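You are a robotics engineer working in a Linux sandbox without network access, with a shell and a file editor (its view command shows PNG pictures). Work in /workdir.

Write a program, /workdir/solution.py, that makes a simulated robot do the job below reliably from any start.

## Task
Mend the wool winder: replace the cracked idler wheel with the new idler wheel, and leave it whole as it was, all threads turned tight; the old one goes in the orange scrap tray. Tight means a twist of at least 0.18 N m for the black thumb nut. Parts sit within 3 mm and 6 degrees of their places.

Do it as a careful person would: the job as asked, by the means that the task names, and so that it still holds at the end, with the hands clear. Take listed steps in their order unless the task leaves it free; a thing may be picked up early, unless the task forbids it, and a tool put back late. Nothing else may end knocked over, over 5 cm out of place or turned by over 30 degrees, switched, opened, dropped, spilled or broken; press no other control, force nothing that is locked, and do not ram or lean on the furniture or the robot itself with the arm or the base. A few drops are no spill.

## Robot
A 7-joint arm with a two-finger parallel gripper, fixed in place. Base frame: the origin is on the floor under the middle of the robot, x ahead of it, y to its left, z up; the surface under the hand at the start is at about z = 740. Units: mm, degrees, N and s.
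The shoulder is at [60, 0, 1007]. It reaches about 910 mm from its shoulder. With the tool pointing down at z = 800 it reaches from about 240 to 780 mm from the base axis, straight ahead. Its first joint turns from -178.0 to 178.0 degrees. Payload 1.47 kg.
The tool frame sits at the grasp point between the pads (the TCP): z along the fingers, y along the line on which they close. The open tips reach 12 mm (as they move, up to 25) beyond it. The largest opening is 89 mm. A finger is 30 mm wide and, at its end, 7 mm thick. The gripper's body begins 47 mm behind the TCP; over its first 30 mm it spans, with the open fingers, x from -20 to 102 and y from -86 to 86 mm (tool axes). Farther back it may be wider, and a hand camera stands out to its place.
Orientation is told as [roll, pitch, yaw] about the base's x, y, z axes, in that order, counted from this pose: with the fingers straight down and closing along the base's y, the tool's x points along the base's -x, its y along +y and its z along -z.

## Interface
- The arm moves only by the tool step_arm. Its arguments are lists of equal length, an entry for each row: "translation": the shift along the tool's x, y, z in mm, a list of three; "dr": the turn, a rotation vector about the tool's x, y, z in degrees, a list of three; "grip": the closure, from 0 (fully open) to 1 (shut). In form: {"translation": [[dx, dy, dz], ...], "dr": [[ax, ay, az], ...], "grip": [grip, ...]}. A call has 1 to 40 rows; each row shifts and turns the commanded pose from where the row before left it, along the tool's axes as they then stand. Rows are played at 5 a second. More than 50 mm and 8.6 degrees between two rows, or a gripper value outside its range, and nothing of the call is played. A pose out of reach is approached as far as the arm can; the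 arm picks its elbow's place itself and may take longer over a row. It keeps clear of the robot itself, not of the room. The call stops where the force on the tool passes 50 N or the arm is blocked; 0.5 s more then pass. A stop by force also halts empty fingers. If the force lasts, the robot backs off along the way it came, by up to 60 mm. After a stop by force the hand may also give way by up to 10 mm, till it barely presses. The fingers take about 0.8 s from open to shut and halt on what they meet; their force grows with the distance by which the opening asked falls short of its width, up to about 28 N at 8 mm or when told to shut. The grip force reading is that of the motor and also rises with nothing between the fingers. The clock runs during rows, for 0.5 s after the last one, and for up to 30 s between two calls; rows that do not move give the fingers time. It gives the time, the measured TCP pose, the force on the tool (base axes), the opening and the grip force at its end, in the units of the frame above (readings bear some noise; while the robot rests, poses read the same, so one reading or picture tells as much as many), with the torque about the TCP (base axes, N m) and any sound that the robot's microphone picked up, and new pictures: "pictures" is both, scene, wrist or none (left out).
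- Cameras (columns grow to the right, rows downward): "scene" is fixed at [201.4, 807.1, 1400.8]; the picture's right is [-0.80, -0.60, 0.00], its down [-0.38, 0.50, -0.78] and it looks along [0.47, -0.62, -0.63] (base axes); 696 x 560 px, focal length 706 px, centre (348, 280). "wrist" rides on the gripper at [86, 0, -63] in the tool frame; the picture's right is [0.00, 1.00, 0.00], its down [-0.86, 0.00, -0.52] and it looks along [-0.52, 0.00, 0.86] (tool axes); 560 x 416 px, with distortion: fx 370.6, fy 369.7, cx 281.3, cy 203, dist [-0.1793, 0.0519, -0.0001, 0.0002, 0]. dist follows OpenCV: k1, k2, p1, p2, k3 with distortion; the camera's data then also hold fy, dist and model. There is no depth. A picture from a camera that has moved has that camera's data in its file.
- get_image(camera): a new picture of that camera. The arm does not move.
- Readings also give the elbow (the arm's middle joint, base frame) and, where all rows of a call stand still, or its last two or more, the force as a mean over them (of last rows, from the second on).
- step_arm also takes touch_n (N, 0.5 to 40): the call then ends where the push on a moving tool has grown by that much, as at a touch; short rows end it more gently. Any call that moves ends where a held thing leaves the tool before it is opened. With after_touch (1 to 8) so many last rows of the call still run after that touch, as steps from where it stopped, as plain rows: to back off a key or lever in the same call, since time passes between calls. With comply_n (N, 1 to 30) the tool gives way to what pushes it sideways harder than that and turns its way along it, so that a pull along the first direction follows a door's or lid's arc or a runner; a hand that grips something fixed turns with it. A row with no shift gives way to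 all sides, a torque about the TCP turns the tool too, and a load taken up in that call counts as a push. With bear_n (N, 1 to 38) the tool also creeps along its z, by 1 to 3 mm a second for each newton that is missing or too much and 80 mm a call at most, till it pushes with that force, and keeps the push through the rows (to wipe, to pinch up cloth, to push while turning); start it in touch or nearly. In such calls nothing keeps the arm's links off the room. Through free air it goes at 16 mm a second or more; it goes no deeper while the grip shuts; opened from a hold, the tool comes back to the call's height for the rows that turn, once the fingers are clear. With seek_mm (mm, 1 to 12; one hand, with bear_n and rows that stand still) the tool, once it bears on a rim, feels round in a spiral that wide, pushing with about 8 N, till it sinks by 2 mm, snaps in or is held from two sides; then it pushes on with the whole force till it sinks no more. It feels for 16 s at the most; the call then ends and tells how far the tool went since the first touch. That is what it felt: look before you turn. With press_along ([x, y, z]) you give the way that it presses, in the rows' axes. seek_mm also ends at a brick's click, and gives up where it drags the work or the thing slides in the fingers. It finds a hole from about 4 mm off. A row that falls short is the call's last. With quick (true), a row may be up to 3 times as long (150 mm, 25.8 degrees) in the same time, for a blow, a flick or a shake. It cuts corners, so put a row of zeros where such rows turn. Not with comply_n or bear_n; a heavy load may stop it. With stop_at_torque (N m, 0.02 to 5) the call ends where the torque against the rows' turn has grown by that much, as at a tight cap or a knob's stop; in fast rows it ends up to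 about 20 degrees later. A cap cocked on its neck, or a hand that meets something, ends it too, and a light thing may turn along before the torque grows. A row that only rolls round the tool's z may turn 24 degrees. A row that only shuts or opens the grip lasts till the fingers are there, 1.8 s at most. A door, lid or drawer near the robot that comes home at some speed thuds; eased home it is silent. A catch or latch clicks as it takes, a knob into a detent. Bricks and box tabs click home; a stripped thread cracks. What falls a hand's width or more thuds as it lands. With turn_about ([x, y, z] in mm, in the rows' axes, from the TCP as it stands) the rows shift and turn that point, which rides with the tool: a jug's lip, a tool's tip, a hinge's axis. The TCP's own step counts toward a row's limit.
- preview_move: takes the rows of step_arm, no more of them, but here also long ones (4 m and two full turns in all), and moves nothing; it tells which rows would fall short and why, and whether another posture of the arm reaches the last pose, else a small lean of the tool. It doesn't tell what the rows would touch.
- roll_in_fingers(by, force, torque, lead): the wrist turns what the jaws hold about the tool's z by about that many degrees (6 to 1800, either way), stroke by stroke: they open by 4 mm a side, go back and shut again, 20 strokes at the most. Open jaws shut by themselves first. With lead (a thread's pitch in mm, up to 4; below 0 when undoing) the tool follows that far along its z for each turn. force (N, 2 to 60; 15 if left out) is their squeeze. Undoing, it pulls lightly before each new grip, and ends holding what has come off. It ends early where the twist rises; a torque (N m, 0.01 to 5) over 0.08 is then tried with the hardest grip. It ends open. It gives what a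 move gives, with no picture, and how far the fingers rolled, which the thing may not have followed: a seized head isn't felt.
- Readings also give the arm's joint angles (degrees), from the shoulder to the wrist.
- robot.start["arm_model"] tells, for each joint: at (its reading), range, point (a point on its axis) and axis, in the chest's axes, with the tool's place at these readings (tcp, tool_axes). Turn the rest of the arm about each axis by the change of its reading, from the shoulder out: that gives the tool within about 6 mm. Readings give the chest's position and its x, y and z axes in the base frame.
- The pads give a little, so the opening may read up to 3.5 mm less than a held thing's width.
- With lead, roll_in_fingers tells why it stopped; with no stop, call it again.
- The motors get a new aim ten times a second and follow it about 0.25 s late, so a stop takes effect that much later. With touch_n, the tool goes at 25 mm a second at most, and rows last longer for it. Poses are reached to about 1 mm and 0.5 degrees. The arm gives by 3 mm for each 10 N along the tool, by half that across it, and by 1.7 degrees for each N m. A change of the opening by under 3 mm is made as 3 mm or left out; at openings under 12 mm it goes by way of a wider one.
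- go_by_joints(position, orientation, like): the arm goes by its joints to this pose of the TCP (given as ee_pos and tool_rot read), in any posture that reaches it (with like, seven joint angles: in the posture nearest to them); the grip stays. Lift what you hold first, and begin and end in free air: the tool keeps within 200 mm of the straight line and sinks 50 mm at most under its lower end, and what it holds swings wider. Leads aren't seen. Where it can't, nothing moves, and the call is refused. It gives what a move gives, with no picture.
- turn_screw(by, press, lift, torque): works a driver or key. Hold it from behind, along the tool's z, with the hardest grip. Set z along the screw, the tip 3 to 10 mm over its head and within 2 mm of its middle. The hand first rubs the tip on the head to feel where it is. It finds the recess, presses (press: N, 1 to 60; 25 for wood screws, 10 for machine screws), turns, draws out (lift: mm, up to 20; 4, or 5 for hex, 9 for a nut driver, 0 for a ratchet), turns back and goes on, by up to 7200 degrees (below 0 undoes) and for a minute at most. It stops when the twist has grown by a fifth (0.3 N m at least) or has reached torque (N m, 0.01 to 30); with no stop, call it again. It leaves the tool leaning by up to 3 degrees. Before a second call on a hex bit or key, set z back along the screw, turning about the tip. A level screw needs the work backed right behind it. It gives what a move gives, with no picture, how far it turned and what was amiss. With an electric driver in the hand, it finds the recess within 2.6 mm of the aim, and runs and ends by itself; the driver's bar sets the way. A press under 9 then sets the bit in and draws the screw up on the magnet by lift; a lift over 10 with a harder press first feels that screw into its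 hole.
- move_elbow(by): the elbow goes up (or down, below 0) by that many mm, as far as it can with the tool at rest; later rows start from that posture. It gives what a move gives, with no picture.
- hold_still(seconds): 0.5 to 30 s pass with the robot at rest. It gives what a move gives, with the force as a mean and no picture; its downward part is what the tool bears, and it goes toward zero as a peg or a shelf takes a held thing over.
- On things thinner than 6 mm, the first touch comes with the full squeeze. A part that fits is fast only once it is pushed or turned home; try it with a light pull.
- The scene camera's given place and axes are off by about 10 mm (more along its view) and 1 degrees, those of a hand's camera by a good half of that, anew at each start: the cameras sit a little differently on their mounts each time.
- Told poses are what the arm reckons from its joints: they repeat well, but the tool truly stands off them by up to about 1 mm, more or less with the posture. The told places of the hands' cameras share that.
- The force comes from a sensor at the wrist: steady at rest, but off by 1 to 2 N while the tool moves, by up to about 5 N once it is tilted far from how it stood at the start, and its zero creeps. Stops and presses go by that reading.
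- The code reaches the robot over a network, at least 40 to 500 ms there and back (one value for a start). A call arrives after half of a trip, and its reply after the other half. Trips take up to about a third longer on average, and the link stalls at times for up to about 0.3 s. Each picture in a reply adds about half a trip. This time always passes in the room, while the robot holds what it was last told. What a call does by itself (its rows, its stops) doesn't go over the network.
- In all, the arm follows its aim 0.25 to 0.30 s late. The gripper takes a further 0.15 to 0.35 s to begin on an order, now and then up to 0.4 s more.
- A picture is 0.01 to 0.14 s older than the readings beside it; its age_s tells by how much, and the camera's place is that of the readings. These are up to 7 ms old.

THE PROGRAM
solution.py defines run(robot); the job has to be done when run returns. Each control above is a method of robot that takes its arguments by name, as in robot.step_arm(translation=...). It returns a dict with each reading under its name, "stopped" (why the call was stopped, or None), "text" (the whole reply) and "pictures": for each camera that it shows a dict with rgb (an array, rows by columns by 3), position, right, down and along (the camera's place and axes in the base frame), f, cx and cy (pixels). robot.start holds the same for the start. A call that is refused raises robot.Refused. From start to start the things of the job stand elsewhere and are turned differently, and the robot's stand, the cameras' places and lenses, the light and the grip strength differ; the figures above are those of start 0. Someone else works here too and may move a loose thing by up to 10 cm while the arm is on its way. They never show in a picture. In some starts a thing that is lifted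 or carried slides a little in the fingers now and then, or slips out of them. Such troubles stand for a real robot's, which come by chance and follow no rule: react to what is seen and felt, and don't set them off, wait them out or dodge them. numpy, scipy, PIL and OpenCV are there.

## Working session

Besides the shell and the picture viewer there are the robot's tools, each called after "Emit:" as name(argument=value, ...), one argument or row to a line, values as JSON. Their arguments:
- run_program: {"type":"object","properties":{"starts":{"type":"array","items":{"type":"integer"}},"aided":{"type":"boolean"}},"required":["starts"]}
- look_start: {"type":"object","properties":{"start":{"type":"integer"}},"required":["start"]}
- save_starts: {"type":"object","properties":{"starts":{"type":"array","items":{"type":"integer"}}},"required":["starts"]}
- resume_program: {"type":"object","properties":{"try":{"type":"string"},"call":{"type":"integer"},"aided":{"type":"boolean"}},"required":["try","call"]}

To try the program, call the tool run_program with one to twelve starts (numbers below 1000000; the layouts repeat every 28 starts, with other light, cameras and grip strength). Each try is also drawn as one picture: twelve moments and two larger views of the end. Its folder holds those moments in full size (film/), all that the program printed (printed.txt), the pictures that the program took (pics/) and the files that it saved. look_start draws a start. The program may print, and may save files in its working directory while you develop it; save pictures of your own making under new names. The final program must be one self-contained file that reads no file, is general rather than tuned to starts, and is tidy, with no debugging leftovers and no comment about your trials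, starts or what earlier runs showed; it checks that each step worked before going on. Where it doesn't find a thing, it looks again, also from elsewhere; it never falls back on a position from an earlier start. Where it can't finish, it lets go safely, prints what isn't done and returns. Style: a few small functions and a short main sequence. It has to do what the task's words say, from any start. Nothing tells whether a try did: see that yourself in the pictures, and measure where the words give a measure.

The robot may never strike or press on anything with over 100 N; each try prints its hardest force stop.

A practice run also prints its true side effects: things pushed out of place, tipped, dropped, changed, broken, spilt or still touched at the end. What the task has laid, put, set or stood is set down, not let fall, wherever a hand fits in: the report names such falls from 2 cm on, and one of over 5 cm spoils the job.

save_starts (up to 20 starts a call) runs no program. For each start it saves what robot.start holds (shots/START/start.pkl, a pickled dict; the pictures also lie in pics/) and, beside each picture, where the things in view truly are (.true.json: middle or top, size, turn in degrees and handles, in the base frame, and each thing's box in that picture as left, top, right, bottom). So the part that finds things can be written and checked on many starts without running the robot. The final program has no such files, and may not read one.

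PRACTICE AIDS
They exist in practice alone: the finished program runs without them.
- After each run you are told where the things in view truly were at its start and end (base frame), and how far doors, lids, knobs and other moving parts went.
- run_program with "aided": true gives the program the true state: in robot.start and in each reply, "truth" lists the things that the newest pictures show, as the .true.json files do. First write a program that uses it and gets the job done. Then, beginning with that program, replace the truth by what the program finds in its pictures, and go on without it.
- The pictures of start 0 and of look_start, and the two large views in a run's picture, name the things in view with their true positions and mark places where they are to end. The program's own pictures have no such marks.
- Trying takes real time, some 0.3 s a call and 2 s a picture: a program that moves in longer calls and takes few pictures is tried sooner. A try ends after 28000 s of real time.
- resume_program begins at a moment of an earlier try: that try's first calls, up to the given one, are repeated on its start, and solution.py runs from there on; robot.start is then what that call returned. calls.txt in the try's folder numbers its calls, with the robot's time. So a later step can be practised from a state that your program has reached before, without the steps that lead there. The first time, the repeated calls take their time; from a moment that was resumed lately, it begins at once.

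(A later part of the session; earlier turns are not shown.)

```bash
cd /workdir && cat src/c_vision.py src/d_arm.py
```

```text
# ------------------------------------------------------------------ pictures

def ramp(value, low, high):
    return np.clip((value - low) / (high - low), 0, 1)


def balanced(rgb):
    """The picture with its colour cast and exposure evened out on the green table top."""
    rgb = rgb.astype(np.float32) / 255
    hue, sat, val = cv2.split(cv2.cvtColor(rgb, cv2.COLOR_RGB2HSV))
    table = (hue > 70) & (hue < 185) & (sat > 0.1) & (val > 0.25)
    if table.mean() < 0.02:
        return rgb
    table &= val >= np.median(val[table])
    return rgb * (np.array([0.56, 0.66, 0.56]) / np.median(rgb[table], axis=0)).astype(np.float32)


def colour_masks(rgb, glare):
    """For each colour name, how well each pixel matches it, from 0 to 1. Glare may cover any colour."""
    hue, sat, val = cv2.split(cv2.cvtColor(cv2.GaussianBlur(rgb, (0, 0), 1.0), cv2.COLOR_RGB2HSV))

    def tint(middle, spread, least):
        return ramp(np.abs(wrapped(hue - middle)), spread + 5, spread - 5) * ramp(sat, 0.7 * least, 1.3 * least)

    masks = {"green": tint(125, 45, 0.085), "red": tint(-2, 16, 0.25), "orange": tint(26, 14, 0.55),
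             "yellow": tint(54, 14, 0.27), "blue": tint(208, 22, 0.2),
             "brown": tint(30, 16, 0.2) * ramp(sat, 0.65, 0.55)}
    masks["plain"] = (1 - masks["green"]) * ramp(sat, 0.32, 0.2)
    masks["pale"] = masks["plain"] * ramp(val, 0.35, 0.55)
    masks["paper"] = (1 - masks["green"]) * ramp(val, 0.15, 0.3)
    masks["black"] = np.maximum(masks["plain"] * ramp(val, 0.7, 0.3), ramp(val, 0.14, 0.08))
    smooth = cv2.GaussianBlur(np.sqrt(rgb), (0, 0), 1.2)
    slope = np.hypot(norm(np.gradient(smooth, axis=0), axis=2), norm(np.gradient(smooth, axis=1), axis=2))
    masks["edge"] = cv2.dilate(ramp(slope, 0.008, 0.025), np.ones((3, 3), np.uint8))
    masks["print"] = masks["paper"] * ramp(cv2.GaussianBlur(masks["edge"], (0, 0), 8), 0.05, 0.3)
    masks.update({"no " + name: 1 - mask for name, mask in masks.items()})
    masks.update({name: np.maximum(masks[name], 0.4 * glare) for name in ("red", "yellow", "blue", "black")})
    return masks


def pixels(image, at):
    """The image's values at these places; zero outside it."""
    at = at.astype(np.float32)
    return cv2.remap(image, at[..., 0], at[..., 1], cv2.INTER_LINEAR)


class View:
    """A picture and its camera; mount is the camera's true pose within its told one."""

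    def __init__(self, picture, mount=np.eye(4)):
        self.told = pose(picture["position"])
        self.told[:3, :3] = Rotation.from_matrix(np.array([picture[k] for k in ("right", "down", "along")]).T).as_matrix()
        self.mount = mount
        self.focus = np.array([picture["f"], picture.get("fy", picture["f"])])
        self.centre = np.array([picture["cx"], picture["cy"]])
        self.bend = picture.get("dist", (0, 0))[:2]
        rgb = balanced(picture["rgb"])
        glare = ramp(picture["rgb"].min(axis=2).astype(np.float32), 170, 230)
        self.tones, self.masks = np.sqrt(rgb), colour_masks(rgb, glare)
        self.shown = np.pad(np.ones(np.subtract(rgb.shape[:2], 6), np.float32), 3)

    def rays(self, points):
        local = apply(inv(self.told @ self.mount), points)
        return np.clip(local[..., :2] / np.maximum(local[..., 2:], 1e-3), -3, 3)

    def project(self, points):
        rays = self.rays(points)
        square = (rays ** 2).sum(axis=-1, keepdims=True)
        return rays * (1 + self.bend[0] * square + self.bend[1] * square ** 2) * self.focus + self.centre

    def rim(self, points, count=72):
        """Evenly spaced places on a convex solid's silhouette, as weights of its points."""
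        rays = self.rays(points).astype(np.float32)
        hull = cv2.convexHull(rays, returnPoints=False)[:, 0]
        hull = np.r_[hull, hull[0]]
        length = np.r_[0, np.cumsum(norm(np.diff(rays[hull], axis=0), axis=1) + 1e-9)]
        place = np.interp(np.linspace(0, length[-1], count, endpoint=False), length, np.arange(len(hull)))
        corner, share = place.astype(int), place[:, None] % 1
        weights = np.eye(len(points))
        return weights[hull[corner]] * (1 - share) + weights[hull[corner + 1]] * share

    def hide(self, points, margin=2):
        """Leaves out what a convex solid covers."""
        outline = self.project(self.rim(points) @ points).round().astype(np.int32)
        cv2.fillPoly(self.shown, [outline], 0)
        cv2.polylines(self.shown, [outline], True, 0, 2 * margin)

    def count(self, points, colour):
        """For each row of points, the shares that show this colour and that are seen at all."""
        at = self.project(points)
        shown = pixels(self.shown, at)
        return (pixels(self.masks[colour], at) * shown).mean(axis=-1), shown.mean(axis=-1)

    def edges(self, points, colour, reach):
        """Looks for a solid's edge within reach of its silhouette."""
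        rim = self.rim(points) @ points
        at = self.project(rim)
        along = np.roll(at, -1, axis=0) - np.roll(at, 1, axis=0)
        normals = along[:, ::-1] * [1, -1] / np.maximum(norm(along, axis=1, keepdims=True), 1e-9)
        normals *= np.sign(((at - at.mean(axis=0)) * normals).sum())
        reach = min(reach, 0.3 * np.ptp(rim, axis=0).max()) * self.focus[0] / norm(rim - self.told[:3, 3], axis=1).mean()
        reach = max(round(reach), 2)
        steps = np.arange(-reach - 3, reach + 3.1, 0.25)
        lines = at[:, None] + steps[:, None] * normals[:, None]
        shown = pixels(self.shown, lines[:, 12:-12])
        slope = 4 * norm(gaussian_filter1d(pixels(self.tones, lines), 3, axis=1, order=1), axis=2)[:, 12:-12] * shown
        due = shown[:, 4 * reach] > 0.5
        if colour:
            match = pixels(self.masks[colour], lines)
            slope *= match[:, :-24] * (1 - 0.7 * match[:, 24:])
            due &= match[:, 4 * reach:4 * reach + 25].min(axis=1) < 0.7
        best = slope.argmax(axis=1)
        found = (slope.max(axis=1) > 0.006) & (best > 0) & (best < 8 * reach) & (shown[:, 4 * reach] > 0.5)
        edge = at + steps[best + 12, None] * normals
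        return Sighting(self, rim[found], normals[found], edge[found], reach, due[found], due.sum())


@dataclass
class Sighting:
    """Points of a silhouette and the edges found for them; due are those that colour sets off from their ground."""
    view: View
    rim: np.ndarray
    normals: np.ndarray
    edge: np.ndarray
    reach: int
    due: np.ndarray
    all_due: int

    def misses(self, move):
        return ((self.view.project(apply(move, self.rim)) - self.edge) * self.normals).sum(axis=1)


def share(views, points, colour):
    """For each row of points, the share that shows this colour; what is barely seen gets a low one."""
    matching, seen = np.sum([view.count(points, colour) for view in views], axis=0)
    return (matching + 0.05) / (seen + 0.2)


def likeness(views, thing, centres, yaw):
    """How much it looks as if the thing stood at each of these centres, from 0 to 1."""
    shares = [share(views, centres[:, None] + apply(pose(turn=yaw * UP), points), colour)
              for points, colour in thing.marks]
    return np.prod(shares, axis=0) ** (1 / len(shares))


def search(views, thing, centres, step):
    """The thing's best pose near these centres, which lie a step apart, and its likeness there."""
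    def best_of(spots, yaws):
        scores = np.array([likeness(views, thing, spots, yaw) for yaw in yaws])
        return scores.max(axis=0), np.array(yaws)[scores.argmax(axis=0)]

    def refined(centre, yaw):
        for shrink in (3, 9):
            spots = grid(centre, 3.7 * step / shrink, step / shrink) + (centre[2] - TABLE) * UP
            near = yaw + np.arange(-3, 4) * thing.yaws.step / shrink
            scores, yaws = best_of(spots, near if len(thing.yaws) > 1 else [0])
            centre, yaw = spots[scores.argmax()], yaws[scores.argmax()]
        return pose(centre, yaw * UP), scores.max()

    rough, headings = best_of(centres, thing.yaws)
    finds = []
    while rough.max() > 0 and len(finds) < 12:
        top = rough.argmax()
        finds.append(refined(centres[top], headings[top]))
        rough[norm(centres - centres[top], axis=1) < 1.5 * step] = 0
    return max(finds, key=lambda find: find[1])


def fit(views, thing, guess, spread, reach, mount_spread=(0,) * 6):
    """Fits the thing's outlines to the edges in the views; gives its pose and the share of its outlines that fits.

    spread tells how far it may lie from the guess, along and about the guess's axes. With mount_spread
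    the camera's mount is fitted too, and left in the views.
    """
    spreads = np.r_[spread, mount_spread]
    free, mount = np.flatnonzero(spreads), views[0].mount

    def placed(values):
        change = np.zeros(12)
        change[free] = values * spreads[free]
        for view in views if any(mount_spread) else []:
            view.mount = mount @ pose(change[6:9], change[9:])
        return guess @ pose(change[:3], change[3:6])

    def misses(values):
        move = placed(values) @ inv(current)
        return np.concatenate([4 * sighting.misses(move) / sighting.reach for sighting in sightings] + [values])

    values = np.zeros(len(free))
    for band in np.geomspace(reach, 0.9, 3 if reach < 6 else 5):
        current = placed(values)
        sightings = [view.edges(apply(current, points), colour, band)
                     for points, colour in thing.outlines for view in views]
        values = least_squares(misses, values, loss="cauchy", max_nfev=10).x
    place = placed(values)
    fitting = [np.abs(sighting.misses(place @ inv(current))) < 1.3 for sighting in sightings]
    tally = np.array([(good.sum(), sighting.all_due + (good & ~sighting.due).sum())
                      for good, sighting in zip(fitting, sightings)]).reshape(len(thing.outlines), -1, 2).sum(axis=1)
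    good, due = tally.T
    return place, np.prod(((good + 2) / (due + 4)) ** (due / max(due.sum(), 1))) * min(due.sum() / 40, 1)


# ------------------------------------------------------------------ the arm

SHOULDER = np.array([60.0, 0.0, 1007.0])
UPPER_ARM, FOREARM, STRETCH = 297.7, 351.1, 640.0
WRIST_BACK, WRIST_IN = 247.0, 76.0
WIDEST = 89.0


class Mishap(Exception):
    """A step has not worked."""


def lattice(low, high):
    return np.array(list(product(*[np.linspace(a, b, int(abs(b - a) // 20) + 2) for a, b in zip(low, high)])))


def tip_reach(opening):
    """How far the fingertips reach beyond the TCP."""
    return np.interp(opening, [0, 18, 36, 52.8, 70.8, 88.8], [24.6, 25.3, 24.8, 22.5, 18.6, 12.3])


def fingers(opening):
    """Pads, their backs and their knuckles as solids in the tool frame."""
    pad, tip = opening / 2, tip_reach(opening)
    return [lattice((-15, side * (pad + inner), tip - low), (15, side * (pad + outer), tip - high))
            for side in (1, -1) for inner, outer, low, high in ((0, 7, 0, 42), (7, 14, 14, 50), (7, 30, 36, 70))]


def hand(opening):
    return np.concatenate(fingers(opening) + [
        lattice((-12, -opening / 2 - 42, -90), (12, opening / 2 + 42, -47)),
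        lattice((-25, -50, -150), (25, 50, -47)), lattice((40, -15, -110), (104, 15, -55)),
        lattice((-57, -20, -125), (-40, 20, -80))])


def limbs(tool):
    """The middle line of the arm, with its elbow up."""
    flange = tool[:3, 3] - WRIST_BACK * tool[:3, 2]
    across = np.cross(UP, flange - SHOULDER)
    outward = np.cross(tool[:3, 2], across)
    wrist = flange - WRIST_IN * outward / norm(outward)
    span = norm(wrist - SHOULDER)
    along, upward = (wrist - SHOULDER) / span, np.cross(wrist - SHOULDER, across)
    part = (span ** 2 + UPPER_ARM ** 2 - FOREARM ** 2) / (2 * span)
    elbow = SHOULDER + part * along + np.sqrt(max(UPPER_ARM ** 2 - part ** 2, 0)) * upward / norm(upward)
    return strip(SHOULDER, elbow, wrist, flange, tool[:3, 3] - 150 * tool[:3, 2], count=14)


def lean_needed(point):
    """How far the fingers must lean away from the shoulder to get to a point."""
    offset, link = point - SHOULDER, np.hypot(WRIST_BACK, WRIST_IN)
    cosine = (offset @ offset + link ** 2 - STRETCH ** 2) / (2 * norm(offset) * link)
    return np.degrees(np.arctan2(norm(offset[:2]), -offset[2]) - np.arccos(np.clip(cosine, -1, 1))
                      - np.arctan2(WRIST_IN, WRIST_BACK))


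def coordinates(tool):
    """A tool pose as place, sideways lean, inward lean and spin; the spin is about the last joint's angle."""
    local = pose(turn=-bearing(tool[:3, 3] - SHOULDER) * UP) @ tool
    lean = swing(-UP, local[:3, 2])
    return np.r_[tool[:3, 3], lean[:2], -bearing((pose(turn=-lean) @ local)[:3, 0])]


def tool_at(place):
    """The tool pose with these coordinates, leaning further where the arm would not reach it otherwise."""
    lean = (place[3], min(place[4], -lean_needed(place[:3])), 0)
    return (pose(place[:3], bearing(place[:3] - SHOULDER) * UP) @ pose(turn=lean)
            @ pose(turn=(180 - place[5]) * UP) @ FINGERS_DOWN)


def reachable(tool):
    place = coordinates(tool)
    return lean_needed(place[:3]) <= -place[4] and abs(place[5]) < 160 and norm((place[:3] - SHOULDER)[:2]) > 250


def route(start, goal, height, bulge):
    """Tool poses that lead up to a height, across by a bend and down again."""
    lifted, over = start.copy(), goal.copy()
    lifted[2], over[2] = max(start[2], height), max(goal[2], height)
    bend = (lifted + over) / 2
    bend[:3] += bulge * np.cross(UP, (goal - start)[:3]) / max(norm((goal - start)[:2]), 60)
    corners, places = [start, lifted, bend, over, goal], []
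    for a, b in zip(corners, corners[1:]):
        rows = int(np.ceil(max(norm((b - a)[:3]) / 25, norm((b - a)[3:]) / 6)))
        places += list(np.linspace(a, b, rows + 1)[1:])
    return [tool_at(place) for place in places + [goal]]


class Arm:
    """Moves the robot and keeps its newest readings."""

    def __init__(self, robot):
        self.robot, self.grip, self.mount = robot, 0.0, np.eye(4)
        self.note(robot.start)

    def note(self, reply, aim=None):
        """Takes in a reply. Rows count from the commanded pose, so that is kept beside the measured one."""
        self.reading, self.opening = reply, reply["opening"]
        self.tool = pose(reply["ee_pos"])
        self.tool[:3, :3] = Rotation.from_euler("xyz", reply["tool_rot"], degrees=True).as_matrix()
        self.aim = self.tool = self.tool @ FINGERS_DOWN
        if aim is not None and not reply["stopped"]:
            lag = inv(aim) @ self.tool
            if norm(lag[:3, 3]) < 2 and norm(turn_of(lag)) < 1.5:
                self.aim = aim @ pose(0.3 * lag[:3, 3], 0.3 * turn_of(lag))
        return reply["stopped"]

    def place(self):
        place, joint = coordinates(self.aim), self.reading["joint angles"][6]
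        return np.r_[place[:5], joint + wrapped(place[5] - joint)]

    def follow(self, poses, **options):
        """Goes through these poses; gives the reason if it was stopped."""
        while poses:
            steps = [inv(a) @ b for a, b in zip([self.aim] + poses, poses[:40])]
            reply = self.robot.step_arm(translation=[step[:3, 3].tolist() for step in steps],
                                        dr=[turn_of(step).tolist() for step in steps],
                                        grip=[self.grip] * len(steps), **options)
            if self.note(reply, poses[len(steps) - 1]):
                return reply["stopped"]
            poses = poses[40:]
        return None

    def slide(self, goal, step=20, **options):
        """Goes straight to a pose."""
        change = inv(self.aim) @ goal
        rows = int(max(norm(change[:3, 3]) / step, norm(turn_of(change)) / 6)) + 1
        shares = np.r_[np.arange(1, rows + 1) / rows, 1]
        return self.follow([self.aim @ pose(s * change[:3, 3], s * turn_of(change)) for s in shares], **options)

    def back_off(self, distance, **options):
        return self.slide(self.aim @ pose((0, 0, -distance)), **options)

    def open_to(self, width):
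        self.grip = float(np.clip(1 - width / WIDEST, 0, 1))
        self.follow([self.aim])
        self.follow([self.aim] * 2)

    def view(self, camera="wrist"):
        picture = self.robot.get_image(camera=camera)["pictures"][camera]
        if camera == "scene":
            return View(picture)
        view = View(picture, self.mount)
        for solid in fingers(self.opening):
            view.hide(apply(self.tool, solid), margin=4)
        return view
```

```bash
cd /workdir && cat src/e_bench.py src/f_job.py
```

```text
# ------------------------------------------------------------------ the work bench

MARGIN = 12.0
LIMB_RADIUS = 40.0
CRUISE = 1065.0
PARTS = (NEW_WHEEL, OLD_WHEEL, GUARD, NUT, CONE)


def grasp(part, tilt=0):
    """The tool's pose in a part's frame, with the pads' lowest corner just over the part's foot."""
    corner = pose((15 * max(0, 1 - tilt / 30), 0, part.tips), (0, tilt, 0)) @ FINGERS_DOWN
    return corner @ pose((15, 0, -tip_reach(part.width)))


def body(part):
    return np.concatenate([rings((block.radius, 0), (block.radius, block.top), count=16) for block in part.blocks])


class Bench:
    """Knows where things are and what the hand holds, and finds the hand's way among them."""

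    def __init__(self, arm):
        self.arm, self.places = arm, {}
        self.held, self.hold = None, None

    def seat(self, part):
        return self.places[WINDER] @ pose(part.seat)

    def seated(self, part):
        """Whether the part is on its post."""
        if part not in self.places or part not in PARTS:
            return False
        offset = self.places[part][:3, 3] - self.seat(part)[:3, 3]
        return norm(offset[:2]) < 5 and abs(offset[2]) < 12

    def settle(self, thing, place):
        riders = [part for part in PARTS if self.seated(part)] if thing is WINDER else []
        self.places[thing] = place
        self.places.update({part: self.seat(part) for part in riders})

    def blocks(self, points, ignore):
        return [(block, apply(inv(place), points), place[2, 3])
                for thing, place in self.places.items() if thing not in ignore for block in thing.blocks]

    def gaps(self, points, ignore=()):
        return np.min([block.distance(local) for block, local, _ in self.blocks(points, ignore)], axis=0)

    def crowding(self, tools, opening, ignore=()):
        """A penalty for each tool pose in which hand, load or arm come near something."""
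        solid = np.r_[hand(opening), apply(self.hold, body(self.held))] if self.held else hand(opening)
        gaps = self.gaps(np.array([apply(tool, solid) for tool in tools]), ignore).min(axis=1)
        if LEAFLET in self.places:
            lines = apply(inv(self.places[LEAFLET]), [limbs(tool) for tool in tools])
            gaps = np.minimum(gaps, Easel.distance(lines).min(axis=1) - LIMB_RADIUS)
        return np.maximum(MARGIN - gaps, 0) ** 2

    def best_tool(self, place, holds, opening, ignore=()):
        """Of the tool poses for these holds, turned about a place's axis, the freest, and its penalty."""
        options, spin = [], self.arm.place()[5]
        for (rank, hold), yaw in product(enumerate(holds), range(0, 360, 15)):
            tool = place @ pose(turn=yaw * UP) @ hold
            approach = [tool @ pose((0, 0, -back)) for back in (0, 25, 50)]
            if reachable(tool) and reachable(approach[1]):
                cost = self.crowding(approach, opening, ignore).sum() + 12 * rank
                options.append((tool, cost + abs(coordinates(tool)[5] - spin) / 30))
        return min(options, key=lambda option: option[1], default=(None, np.inf))

    def travel(self, goal):
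        """Takes the hand to a pose by a low and free way."""
        start, end = self.arm.place(), coordinates(goal)
        lowest = TABLE + 25 + (self.hold[2, 3] if self.held else 25)
        heights = [lowest] + [h for h in (820, 850, 880, 910, 950, 1000, CRUISE) if h > max(lowest, min(start[2], end[2]))]
        best, least = None, np.inf
        for effort, height, bulge in sorted(((height - lowest + abs(bulge) / 2) / 4, height, bulge)
                                            for height in heights for bulge in (0, 50, -50, 100, -100)):
            if effort >= least:
                break
            way = route(start, end, height, bulge)
            cost = effort + self.crowding(way, self.arm.opening).sum()
            if cost < least:
                best, least = way, cost
        for first in range(0, len(best), 15):
            self.raise_elbow()
            self.check(self.arm.follow(best[first:first + 15]))
        if norm(self.arm.tool[:3, 3] - goal[:3, 3]) > 8:
            raise Mishap("the arm fell short")

    def raise_elbow(self):
        """Keeps the forearm high where it passes over the leaflet."""
        line = limbs(self.arm.tool)
        sag = line[:, 2][:14].max() - self.arm.reading["elbow"][2]
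        if sag > 8 and LEAFLET in self.places and \
                Easel.distance(apply(inv(self.places[LEAFLET]), line[:28])).min() < 150:
            self.arm.note(self.arm.robot.move_elbow(by=float(sag)))

    def check(self, stop):
        if self.held and self.arm.opening < self.held.width - 8:
            raise Mishap(f"the {self.held.name} has slipped out")
        if stop:
            raise Mishap(stop)

    # -------------------------------------------------------------- looking

    def view(self, camera="wrist"):
        """A new view, without the pictures on the leaflet and what the hand holds."""
        view = self.arm.view(camera)
        if LEAFLET in self.places:
            view.hide(apply(self.places[LEAFLET], BOARD))
        for block in self.held.blocks if self.held else []:
            view.hide(apply(self.arm.tool @ self.hold, rings((block.radius, 0), (block.radius, block.top))), margin=8)
        return view

    def look_round(self, centre):
        """Four views from high over a point, each facing another way."""
        views = []
        for spin in sorted((-135, -45, 45, 135), reverse=bool(self.arm.place()[5] > 0)):
            aside = apply(pose(turn=(bearing(centre - SHOULDER) - spin) * UP), (30, 0, 0))
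            goal = np.r_[(centre + aside)[:2], CRUISE, 0, 0, spin]
            self.check(self.arm.follow(route(self.arm.place(), goal, CRUISE, 0)))
            views.append(self.view())
        return views

    def spot(self, views, thing, near, reach):
        """The thing's pose, if the views show it within reach of a point."""
        centres = grid(near, reach, thing.step)
        if thing in PARTS:
            centres[:, 2] = np.max([foot + block.ground(local) * 1.0 - 1e3 * (block.ground(local) == 0)
                                    for block, local, foot in self.blocks(centres, (thing, LEAFLET))]
                                   + [centres[:, 2]], axis=0)
        guess, score = search(views, thing, centres, thing.step)
        place, fitting = fit(views, thing, guess, (10, 10, 0, 0, 0, 6 * (len(thing.yaws) > 1)))
        return place if score > 0.5 and fitting > 0.25 else None

    def find(self, thing, near):
        """Looks for a thing all over the table, from several places."""
        for attempt in range(4):
            hint, _ = search([self.view("scene")], thing, grid(near, 600, thing.step), thing.step)
            centre = (near, hint[:3, 3], self.places[WINDER][:3, 3], hint[:3, 3])[attempt]
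            place = self.spot(self.look_round(centre), thing, centre, 450)
            if place is not None:
                return self.settle(thing, place)
        raise Mishap(f"the {thing.name} is nowhere to be seen")

    def locate(self, thing, viewpoint):
        """Looks at a thing from near by, and follows it up if it is not where it was."""
        for _ in range(5):
            if thing not in self.places:
                self.find(thing, self.arm.tool[:3, 3])
            self.travel(viewpoint())
            known, views = self.places[thing][:3, 3], [self.view()]
            place = self.spot(views, thing, known, 20)
            if place is None:
                place = self.spot(views, thing, known, 150)
            if place is None:
                self.find(thing, known)
                continue
            self.settle(thing, place)
            if norm(place[:3, 3] - known) < 20:
                return
        raise Mishap(f"the {thing.name} does not stay in sight")

    def locate_winder(self):
        tall = CONE.seat[2] + CONE.height if self.seated(CONE) else 103
        height = tall + 12 + (self.hold[2, 3] if self.held else 25)
        self.locate(WINDER, lambda: self.places[WINDER] @ pose((-15, 0, height)) @ FINGERS_DOWN)


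# ------------------------------------------------------------------ handling parts

def survey(bench):
    """Finds the things of the job and, on the winder, how the hand's camera really sits."""
    arm = bench.arm
    for _ in range(4):
        hint, _ = search([bench.view("scene")], WINDER, grid(SHOULDER, 900, WINDER.step), WINDER.step)
        views = bench.look_round(hint[:3, 3])
        winder, score = search(views, WINDER, grid(hint[:3, 3], 400, WINDER.step), WINDER.step)
        if score > 0.55 and norm(winder[:3, 3] - hint[:3, 3]) < 120:
            break
    else:
        raise Mishap("the wool winder is nowhere to be seen")
    bench.places[WINDER] = fit(views, WHOLE_WINDER, winder, (10, 10, 0, 0, 0, 5), (14, 8, 4, 2.5), MOUNT_SPREAD)[0]
    arm.mount = views[0].mount
    bench.places.update({part: bench.seat(part) for part in (OLD_WHEEL, GUARD, NUT, CONE)})
    for thing in (LEAFLET, TRAY, DISH, NEW_WHEEL):
        place = bench.spot(views, thing, winder[:3, 3], 450)
        if place is not None:
            bench.places[thing] = place
        for view in views if thing is LEAFLET and place is not None else []:
            view.hide(apply(place, BOARD))
    bench.overview = views
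    close = []
    for yaw in (-50, 50, 0):
        goal = bench.places[WINDER] @ pose((-20, 0, 190), yaw * UP) @ FINGERS_DOWN
        if bench.crowding([goal], arm.opening)[0] < 25 and abs(coordinates(goal)[5]) < 160:
            bench.travel(goal)
            close.append(bench.view())
    place, _ = fit(views + close, WHOLE_WINDER, bench.places[WINDER], (3, 3, 0, 0, 0, 2), (6, 4, 2.5, 2), MOUNT_SPREAD)
    arm.mount = views[0].mount
    bench.settle(WINDER, place)


def free_grasp(bench, part):
    holds = [grasp(part, tilt) for tilt in (0, 20, 30, 40, 48)]
    tool, _ = bench.best_tool(bench.places[part], holds, part.width + 18, ignore=(part,))
    if tool is None:
        raise Mishap(f"the {part.name} is out of reach")
    return tool


def pick(bench, part):
    """Takes a part from wherever it is and lifts it clear."""
    arm = bench.arm
    on_post = bench.seated(part)
    arm.open_to(WIDEST)
    if on_post:
        bench.locate_winder()
        tool = bench.seat(part) @ grasp(part)
    else:
        bench.locate(part, lambda: free_grasp(bench, part) @ pose((0, 0, -65)))
        tool = free_grasp(bench, part)
    arm.open_to(part.width + 18)
    bench.travel(tool @ pose((0, 0, -(part.height - part.tips + 10 if part is not CONE else 30))))
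    bench.check(arm.slide(tool, step=4, touch_n=5))
    arm.open_to(0)
    if abs(arm.opening + 0.5 - part.width) > 3:
        raise Mishap(f"the fingers have missed the {part.name}")
    if part is NUT and on_post:
        unscrew(arm)
    foot = bench.places.pop(part)
    foot[:3, :3] = pose(turn=bearing(arm.tool[:3, 1]) * UP - 90 * UP)[:3, :3]
    if part is NUT and on_post:
        foot = arm.tool @ inv(grasp(part))
    foot, _ = fit([arm.view()], part, foot, (3, 1, 0, 0, 0, 0))
    bench.held, bench.hold = part, inv(arm.tool) @ foot
    clear = TABLE + part.post + 8 - foot[2, 3] if on_post else 15
    bench.check(arm.slide(raised(arm.aim, clear), step=5))


def unscrew(arm):
    for _ in range(8):
        stop = arm.note(arm.robot.roll_in_fingers(by=-720, lead=-1, force=25))
        if stop and "come off" in stop:
            return arm.open_to(0)
    raise Mishap("the thumb nut does not come off")


def let_go(bench):
    arm, part = bench.arm, bench.held
    bench.places[part] = arm.tool @ bench.hold
    bench.held = None
    arm.open_to(arm.opening + 14)
    bench.check(arm.back_off(part.height - part.tips + 10 if part is not CONE else 30))


def set_down(bench, tool):
    """Lowers the held part until it stands, about at this tool pose, and lets go."""
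    arm = bench.arm
    bench.travel(raised(tool, 15))
    stop = arm.slide(raised(tool, -12), step=1.5, touch_n=2.5)
    bench.check(None if stop else "the part finds nothing to stand on")
    let_go(bench)


def park(bench):
    """Sets the held part down on a free spot of the table near the winder."""
    part, stud = bench.held, bench.places[WINDER][:3, 3]
    spots = grid(stud, 320, 20)
    spots = spots[bench.gaps(spots + 4 * UP) > part.radius + 35]
    spots = spots[share(bench.overview, spots[:, None] + marks((part.radius, 0), (part.radius + 25, 0)), "green") > 0.7]
    spots = [spot for spot in spots if lean_needed(spot + 90 * UP) < -1]
    options = []
    for spot in sorted(spots, key=lambda spot: norm(spot - stud) + norm(spot - bench.arm.tool[:3, 3]))[:60]:
        tool, cost = bench.best_tool(pose(spot), [inv(bench.hold)], part.width + 18)
        options.append((cost, len(options), tool))
        if cost < 4:
            break
    if not options or min(options)[2] is None:
        raise Mishap(f"there is no free spot for the {part.name}")
    set_down(bench, min(options)[2])


def slid(bench):
    arm = bench.arm
    foot, fitting = fit([arm.view()], bench.held, arm.tool @ bench.hold, (3, 0.5, 3, 1, 5, 0))
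    return inv(bench.hold) @ inv(arm.tool) @ foot


def insert(bench, rest=0):
    """Puts the held part on its post, down to this height over its seat."""
    arm, part = bench.arm, bench.held
    bench.locate_winder()
    slid(bench)
    goal = raised(bench.seat(part) @ inv(bench.hold), rest)
    bench.travel(raised(goal, part.post - part.seat[2] - rest + 8))
    slid(bench)
    for _ in range(4):
        arm.slide(raised(arm.aim, goal[2, 3] - 4 - arm.aim[2, 3]), step=1.5, touch_n=4)
        bench.check(None)
        if arm.tool[2, 3] < goal[2, 3] + 2:
            slid(bench)
            return
        arm.follow([arm.aim] * 3, bear_n=6, seek_mm=3)
    raise Mishap(f"the {part.name} does not go on its post")


def tighten(bench):
    arm = bench.arm
    for _ in range(8):
        stop = arm.note(arm.robot.roll_in_fingers(by=720, lead=1, force=25, torque=0.25))
        if stop:
            break
    arm.open_to(0)
    before = arm.reading["ft_torque"][2]
    arm.slide(arm.aim @ pose(turn=(0, 0, 1.5)))
    twist = abs(arm.reading["ft_torque"][2] - before)
    print("twist", twist, "height", (arm.tool @ bench.hold)[2, 3])
    let_go(bench)


# ------------------------------------------------------------------ the job

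def take_off(bench, part):
    pick(bench, part)
    park(bench)


def scrap(bench, part):
    pick(bench, part)

    def over_tray():
        return bench.best_tool(raised(bench.places[TRAY], 4), [inv(bench.hold)], part.width + 14)[0]

    bench.locate(TRAY, lambda: raised(over_tray(), 70))
    set_down(bench, over_tray())


def put_on(bench, part):
    pick(bench, part)
    if bench.hold[2, 2] > -0.99:
        park(bench)
        pick(bench, part)
    if part is NUT:
        insert(bench, rest=6)
        tighten(bench)
    else:
        insert(bench)
        let_go(bench)


def recover(bench):
    arm = bench.arm
    if bench.held and arm.opening < bench.held.width - 8:
        bench.held = None
    if not bench.held:
        arm.open_to(arm.opening + 14)
    arm.slide(raised(arm.aim, 45))
    if bench.held:
        park(bench)


STEPS = [(take_off, CONE), (take_off, NUT), (take_off, GUARD), (scrap, OLD_WHEEL),
         (put_on, NEW_WHEEL), (put_on, GUARD), (put_on, NUT), (put_on, CONE)]


def run(robot):
    bench = Bench(Arm(robot))
    survey(bench)
    for step, part in STEPS:
        for attempt in range(3):
            try:
                print("STEP", step.__name__, part.name)
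                step(bench, part)
                break
            except Mishap as mishap:
                print("MISHAP", mishap)
                recover(bench)
        else:
            return
    bench.travel(tool_at(np.r_[bench.arm.place()[:2], 980, 0, 0, bench.arm.place()[5]]))
    bench.view()
```

```bash
cd /workdir && cat dev/proxy.py dev/build.sh dev/show.py dev/off.py dev/mont.py; cat tmp/t3.py
```

```text
# ---- development wrapper
import pickle, time, traceback
np.set_printoptions(precision=1, suppress=True, linewidth=200)
import builtins
LOG = open('log.txt', 'w')
def note(*a): builtins.print(*a, file=LOG, flush=True)
def print(*a): note(*a); (str(a[0]).startswith('STEP') or builtins.print('#%d' % PROXY.n, *a))
def _truth(thing, P):
    name = {'wool winder': 'wool winder base', 'leaflet': 'winder leaflet', 'spares dish': 'white spares dish', 'orange scrap tray': 'orange scrap tray inside'}.get(thing.name, thing.name)
    t = PROXY.truth.get(name)
    if not t: return ''
    c = t.get('centre', t.get('top'))
    return 'err %s z %.1f tilt %.1f/%s' % (np.r_[P[:2, 3] - c[:2], wrapped(bearing(P[:, 0]) - t['yaw']) * (len(thing.yaws) > 1 or thing.name == 'wool winder')], P[2, 3] - t.get('foot_top_z', [740])[0], norm(swing(UP, P[:3, 2])), t.get('tilt'))
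_fit, _search = fit, search
FITS = []
def fit(views, thing, guess, spread, *a, **k):
    P, f = _fit(views, thing, guess, spread, *a, **k); d = inv(guess) @ P
    FITS.append((PROXY.n, [v.n for v in views], thing.name, guess, P, f, spread, views[0].mount))
    note('      fit', thing.name, len(views), '%.2f' % f, P[:3, 3], 'moved', d[:3, 3], turn_of(d), _truth(thing, P), *(('mount', views[0].mount[:3, 3], turn_of(views[0].mount).round(2).tolist()) if len(a) > 1 else ()))
    return P, f
def search(views, thing, *a, **k):
    P, f = _search(views, thing, *a, **k)
    note('      search', thing.name, len(views), '%.2f' % f, P[:3, 3], _truth(thing, P))
    return P, f
_init = View.__init__
def _new(s, *a, **k): _init(s, *a, **k); s.n = PROXY.n - 1
View.__init__ = _new
class Proxy:
    def __init__(s, robot):
        s.robot, s.start, s.Refused, s.n, s.log, s.truth = robot, robot.start, robot.Refused, 0, [], {}
        s.take('start', {}, robot.start)
    def take(s, name, kw, r):
        for t in r.get('truth', []) or []:
            if isinstance(t, dict):
                old = s.truth.get(t['name']); s.truth[t['name']] = t
                if old and 'centre' in t and (norm(np.subtract(old['centre'], t['centre'])) > 2.5 or abs(old.get('tilt', 0) - t.get('tilt', 0)) > 2):
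                    note('      TRUTH moved', t['name'], old['centre'], '->', t['centre'], 'tilt', t.get('tilt'))
        s.log.append((name, kw, r))
        if 'ee_pos' in r:
            o = {k: v for k, v in kw.items() if k not in ('translation', 'dr', 'grip')}
            extra = [l for l in r['text'].split('\n') if not l.startswith(('chest', 'joint', 'elbow', 'truth', 't:', 'ee_pos', 'tool_rot', 'ft_', 'opening', 'gripper_force'))]
            note(' ', s.n, name, len(kw.get('grip', [])), o or '', 't', r['t'], 'p', r['ee_pos'], 'r', r['tool_rot'], 'F', r['ft_force'], 'Tz', r['ft_torque'][2], 'o', r['opening'], 'J7', r['joint angles'][6], 'el', round(r['elbow'][2]), ';'.join(extra)[:330])
        else:
            note(' ', s.n, name, kw)
        s.n += 1
    def __getattr__(s, name):
        def call(**kw):
            r = getattr(s.robot, name)(**kw); s.take(name, kw, r); return r
        return call
def wrap(job):
    def run(robot):
        global PROXY
        PROXY = Proxy(robot); t0 = time.time()
        try: job(PROXY)
        except Exception: print(traceback.format_exc())
        finally:
            pickle.dump(PROXY.log, open('log.pkl', 'wb')); pickle.dump(FITS, open('fits.pkl', 'wb')); print('real', time.time() - t0, 'cpu', time.process_time())
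    return run
#!/bin/bash
# build.sh [dev]
cd /workdir; cat src/[a-z]_*.py > solution.py
if [ "$1" = dev ]; then cat dev/proxy.py >> solution.py; echo 'run = wrap(run)' >> solution.py; fi
python3 -m py_compile solution.py && wc -l solution.py
import sys,re
run,lo,hi=sys.argv[1],int(sys.argv[2]),int(sys.argv[3]); brief=len(sys.argv)>4
n=0
for l in open(f'/workdir/runs/{run}/log.txt'):
    m=re.match(r'\s+(\d+) (\w+)',l)
    if m: n=int(m[1])
    if not lo<=n<=hi: continue
    if brief and m and ('get_image' in l or (m[2] in('step_arm','move_elbow') and '{' not in l.replace("{'by'","") and 'stop' not in l)): continue
    if brief and 'TRUTH' in l and sys.argv[4]!='t': continue
    l=re.sub(r'mean force: \[.*?\]','',l); l=re.sub(r' J7 \S+ el \d+','',l) if brief else l
    l=l.replace('step_arm','s').replace(', ',' ').replace('get_image {\'camera\': ','img ').replace("'",'')
    l=re.sub(r'stopped in row (\d+): the force on the tool changed.*',r'touch@\1',l); l=re.sub(r' moved \[.*?\] \[.*?\]','',l) if brief and 'winder' in l else l
    print(re.sub(r' +',' ',l).rstrip()[:260])
import sys,time,pickle,glob; sys.path.insert(0,'/workdir/dev')
for f in sorted(glob.glob('/workdir/src/[a-e]_*.py')): exec(compile(open(f).read(),f,'exec'))
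np.set_printoptions(precision=1,suppress=True,linewidth=200)
def replay(run, cam='wrist'):
    """views (with .tool, .opening, .n, .truth) of a logged run"""
    log=pickle.load(open(f'/workdir/runs/{run}/log.pkl','rb')); out=[]; truth={}
    for n,e in enumerate(log):
        r=e[-1]
        for t in r.get('truth',[]) or []: truth[t['name']]=t
        if 'ee_pos' in r:
            T=pose(r['ee_pos']); T[:3,:3]=Rotation.from_euler('xyz',r['tool_rot'],degrees=True).as_matrix(); T=T@FINGERS_DOWN; o=r['opening']
        if cam in r.get('pictures',{}) and n:
            out.append((n,r['pictures'][cam],T,o,dict(truth)))
    return out,truth
def mkview(e,mount=np.eye(4),cam='wrist'):
    n,pic,T,o,tr=e; v=View(pic,mount); v.n,v.tool,v.opening,v.truth,v.rgb=n,T,o,tr,pic['rgb']
    if cam=='wrist':
        for s in fingers(o): v.hide(apply(T,s),4)
    return v
def draw(v,things,k=1):
    im=cv2.resize((v.rgb[:,:,::-1]*(0.6+0.4*v.shown[...,None])).astype(np.uint8),None,fx=k,fy=k,interpolation=cv2.INTER_CUBIC)
    for th,P in things:
        for pts,_ in th.outlines:
            Q=apply(P,pts); cv2.polylines(im,[(v.project(v.rim(Q)@Q)*k*8+(k-1)*4).round().astype(np.int32)],True,(255,0,255),1,cv2.LINE_AA,3)
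    cv2.putText(im,str(v.n),(4,16),0,.6,(0,0,255),2)
    return im
def sheet(ims,cols,scale=1,out='/workdir/tmp/a.png'):
    ims=[cv2.resize(i,None,fx=scale,fy=scale,interpolation=cv2.INTER_AREA) for i in ims]
    H=max(i.shape[0] for i in ims); W=max(i.shape[1] for i in ims)
    ims=[np.pad(i,((0,H-i.shape[0]),(0,W-i.shape[1]),(0,0))) for i in ims]
    while len(ims)%cols: ims.append(ims[0]*0)
    cv2.imwrite(out,np.vstack([np.hstack(ims[i:i+cols]) for i in range(0,len(ims),cols)]))
def err(P,t):
    c=t.get('centre',t.get('top')); return np.r_[P[:2,3]-c[:2],wrapped(bearing(P[:,0])-t['yaw'])]
THINGS={t.name:t for t in (WINDER,TRAY,DISH,LEAFLET,CONE,NUT,GUARD,OLD_WHEEL,NEW_WHEEL)}
def fitsheet(run,pred=lambda f:True,cols=6,scale=.56,lo=0,hi=1e9):
    E={e[0]:e for e in replay(run)[0]}; ims=[]
    for f in pickle.load(open(f'/workdir/runs/{run}/fits.pkl','rb')):
        n,vs,name,guess,P,sh,spread,mount=f
        if len(vs)==1 and pred(f) and lo<=n<=hi and vs[0] in E:
            im=draw(mkview(E[vs[0]],mount),[(THINGS[name],P)]); cv2.putText(im,'%s %.2f'%(name[-12:],sh),(60,16),0,.6,(0,0,255),2); ims.append(im)
    sheet(ims,cols,scale); return len(ims)
import sys, cv2, numpy as np
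out, cols, scale = sys.argv[1], int(sys.argv[2]), float(sys.argv[3])
ims=[]
for f in sys.argv[4:]:
    im=cv2.imread(f); im=cv2.resize(im,None,fx=scale,fy=scale,interpolation=cv2.INTER_CUBIC if scale>1 else cv2.INTER_AREA)
    cv2.putText(im,'/'.join(f.split('/')[-3:]).replace('/pics','')[:-4],(4,14),0,0.45,(0,0,255),1); ims.append(im)
H=max(i.shape[0] for i in ims); W=max(i.shape[1] for i in ims)
ims=[np.pad(i,((0,H-i.shape[0]),(0,W-i.shape[1]),(0,0))) for i in ims]
while len(ims)%cols: ims.append(np.zeros_like(ims[0]))
cv2.imwrite(out,np.vstack([np.hstack(ims[i:i+cols]) for i in range(0,len(ims),cols)]))
exec(open('/workdir/dev/off.py').read())
NAMES={'wool winder':'wool winder base','orange scrap tray':'orange scrap tray inside'}
rng=np.random.default_rng(0)
for run in sys.argv[1:]:
    E={e[0]:e for e in replay(run)[0]}; done=set()
    for n,vs,name,guess,P,sh,spread,mount in pickle.load(open(f'runs/{run}/fits.pkl','rb')):
        if len(vs)!=1 or vs[0] in done or vs[0] not in E: continue
        done.add(vs[0]); v=mkview(E[vs[0]],mount); th=THINGS[name]; t=v.truth[NAMES.get(name,name)]; c=t.get('centre',t.get('top'))
        T=pose([c[0],c[1],t.get('foot_top_z',[740])[0]],(t['yaw'] if len(th.yaws)>1 else bearing(v.tool[:,1])-90)*UP)
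        if spread[0]==10:
            out=[]
            for a in (0,90,180,270):
                G=T@pose(apply(pose(turn=a*UP),(10,0,0)),rng.normal()*4*UP*(len(th.yaws)>1)); Q,f=fit([v],th,G,(10,10,0,0,0,6*(len(th.yaws)>1)),14); out.append('%s %.2f'%((inv(T)@Q)[:2,3],f))
            Q,f=fit([v],th,T,(10,10,0,0,0,6*(len(th.yaws)>1)),4)
            print(run,vs[0],name[-10:],'look',(inv(T)@Q)[:2,3],'%.2f'%f,'like %.2f'%likeness([v],th,Q[None,:3,3],bearing(Q[:,0]))[0],'|',*out)
        elif spread[2]:
            R=[fit([v],th,raised(guess,-d),(0,.5,5,0,0,0),4) for d in (0,5,10,15,20)]
            print(run,vs[0],name[-10:],'hand true dz %.1f'%(T[2,3]-guess[2,3]),*['%.1f/%.2f'%(Q[2,3]-guess[2,3],f) for Q,f in R])
```

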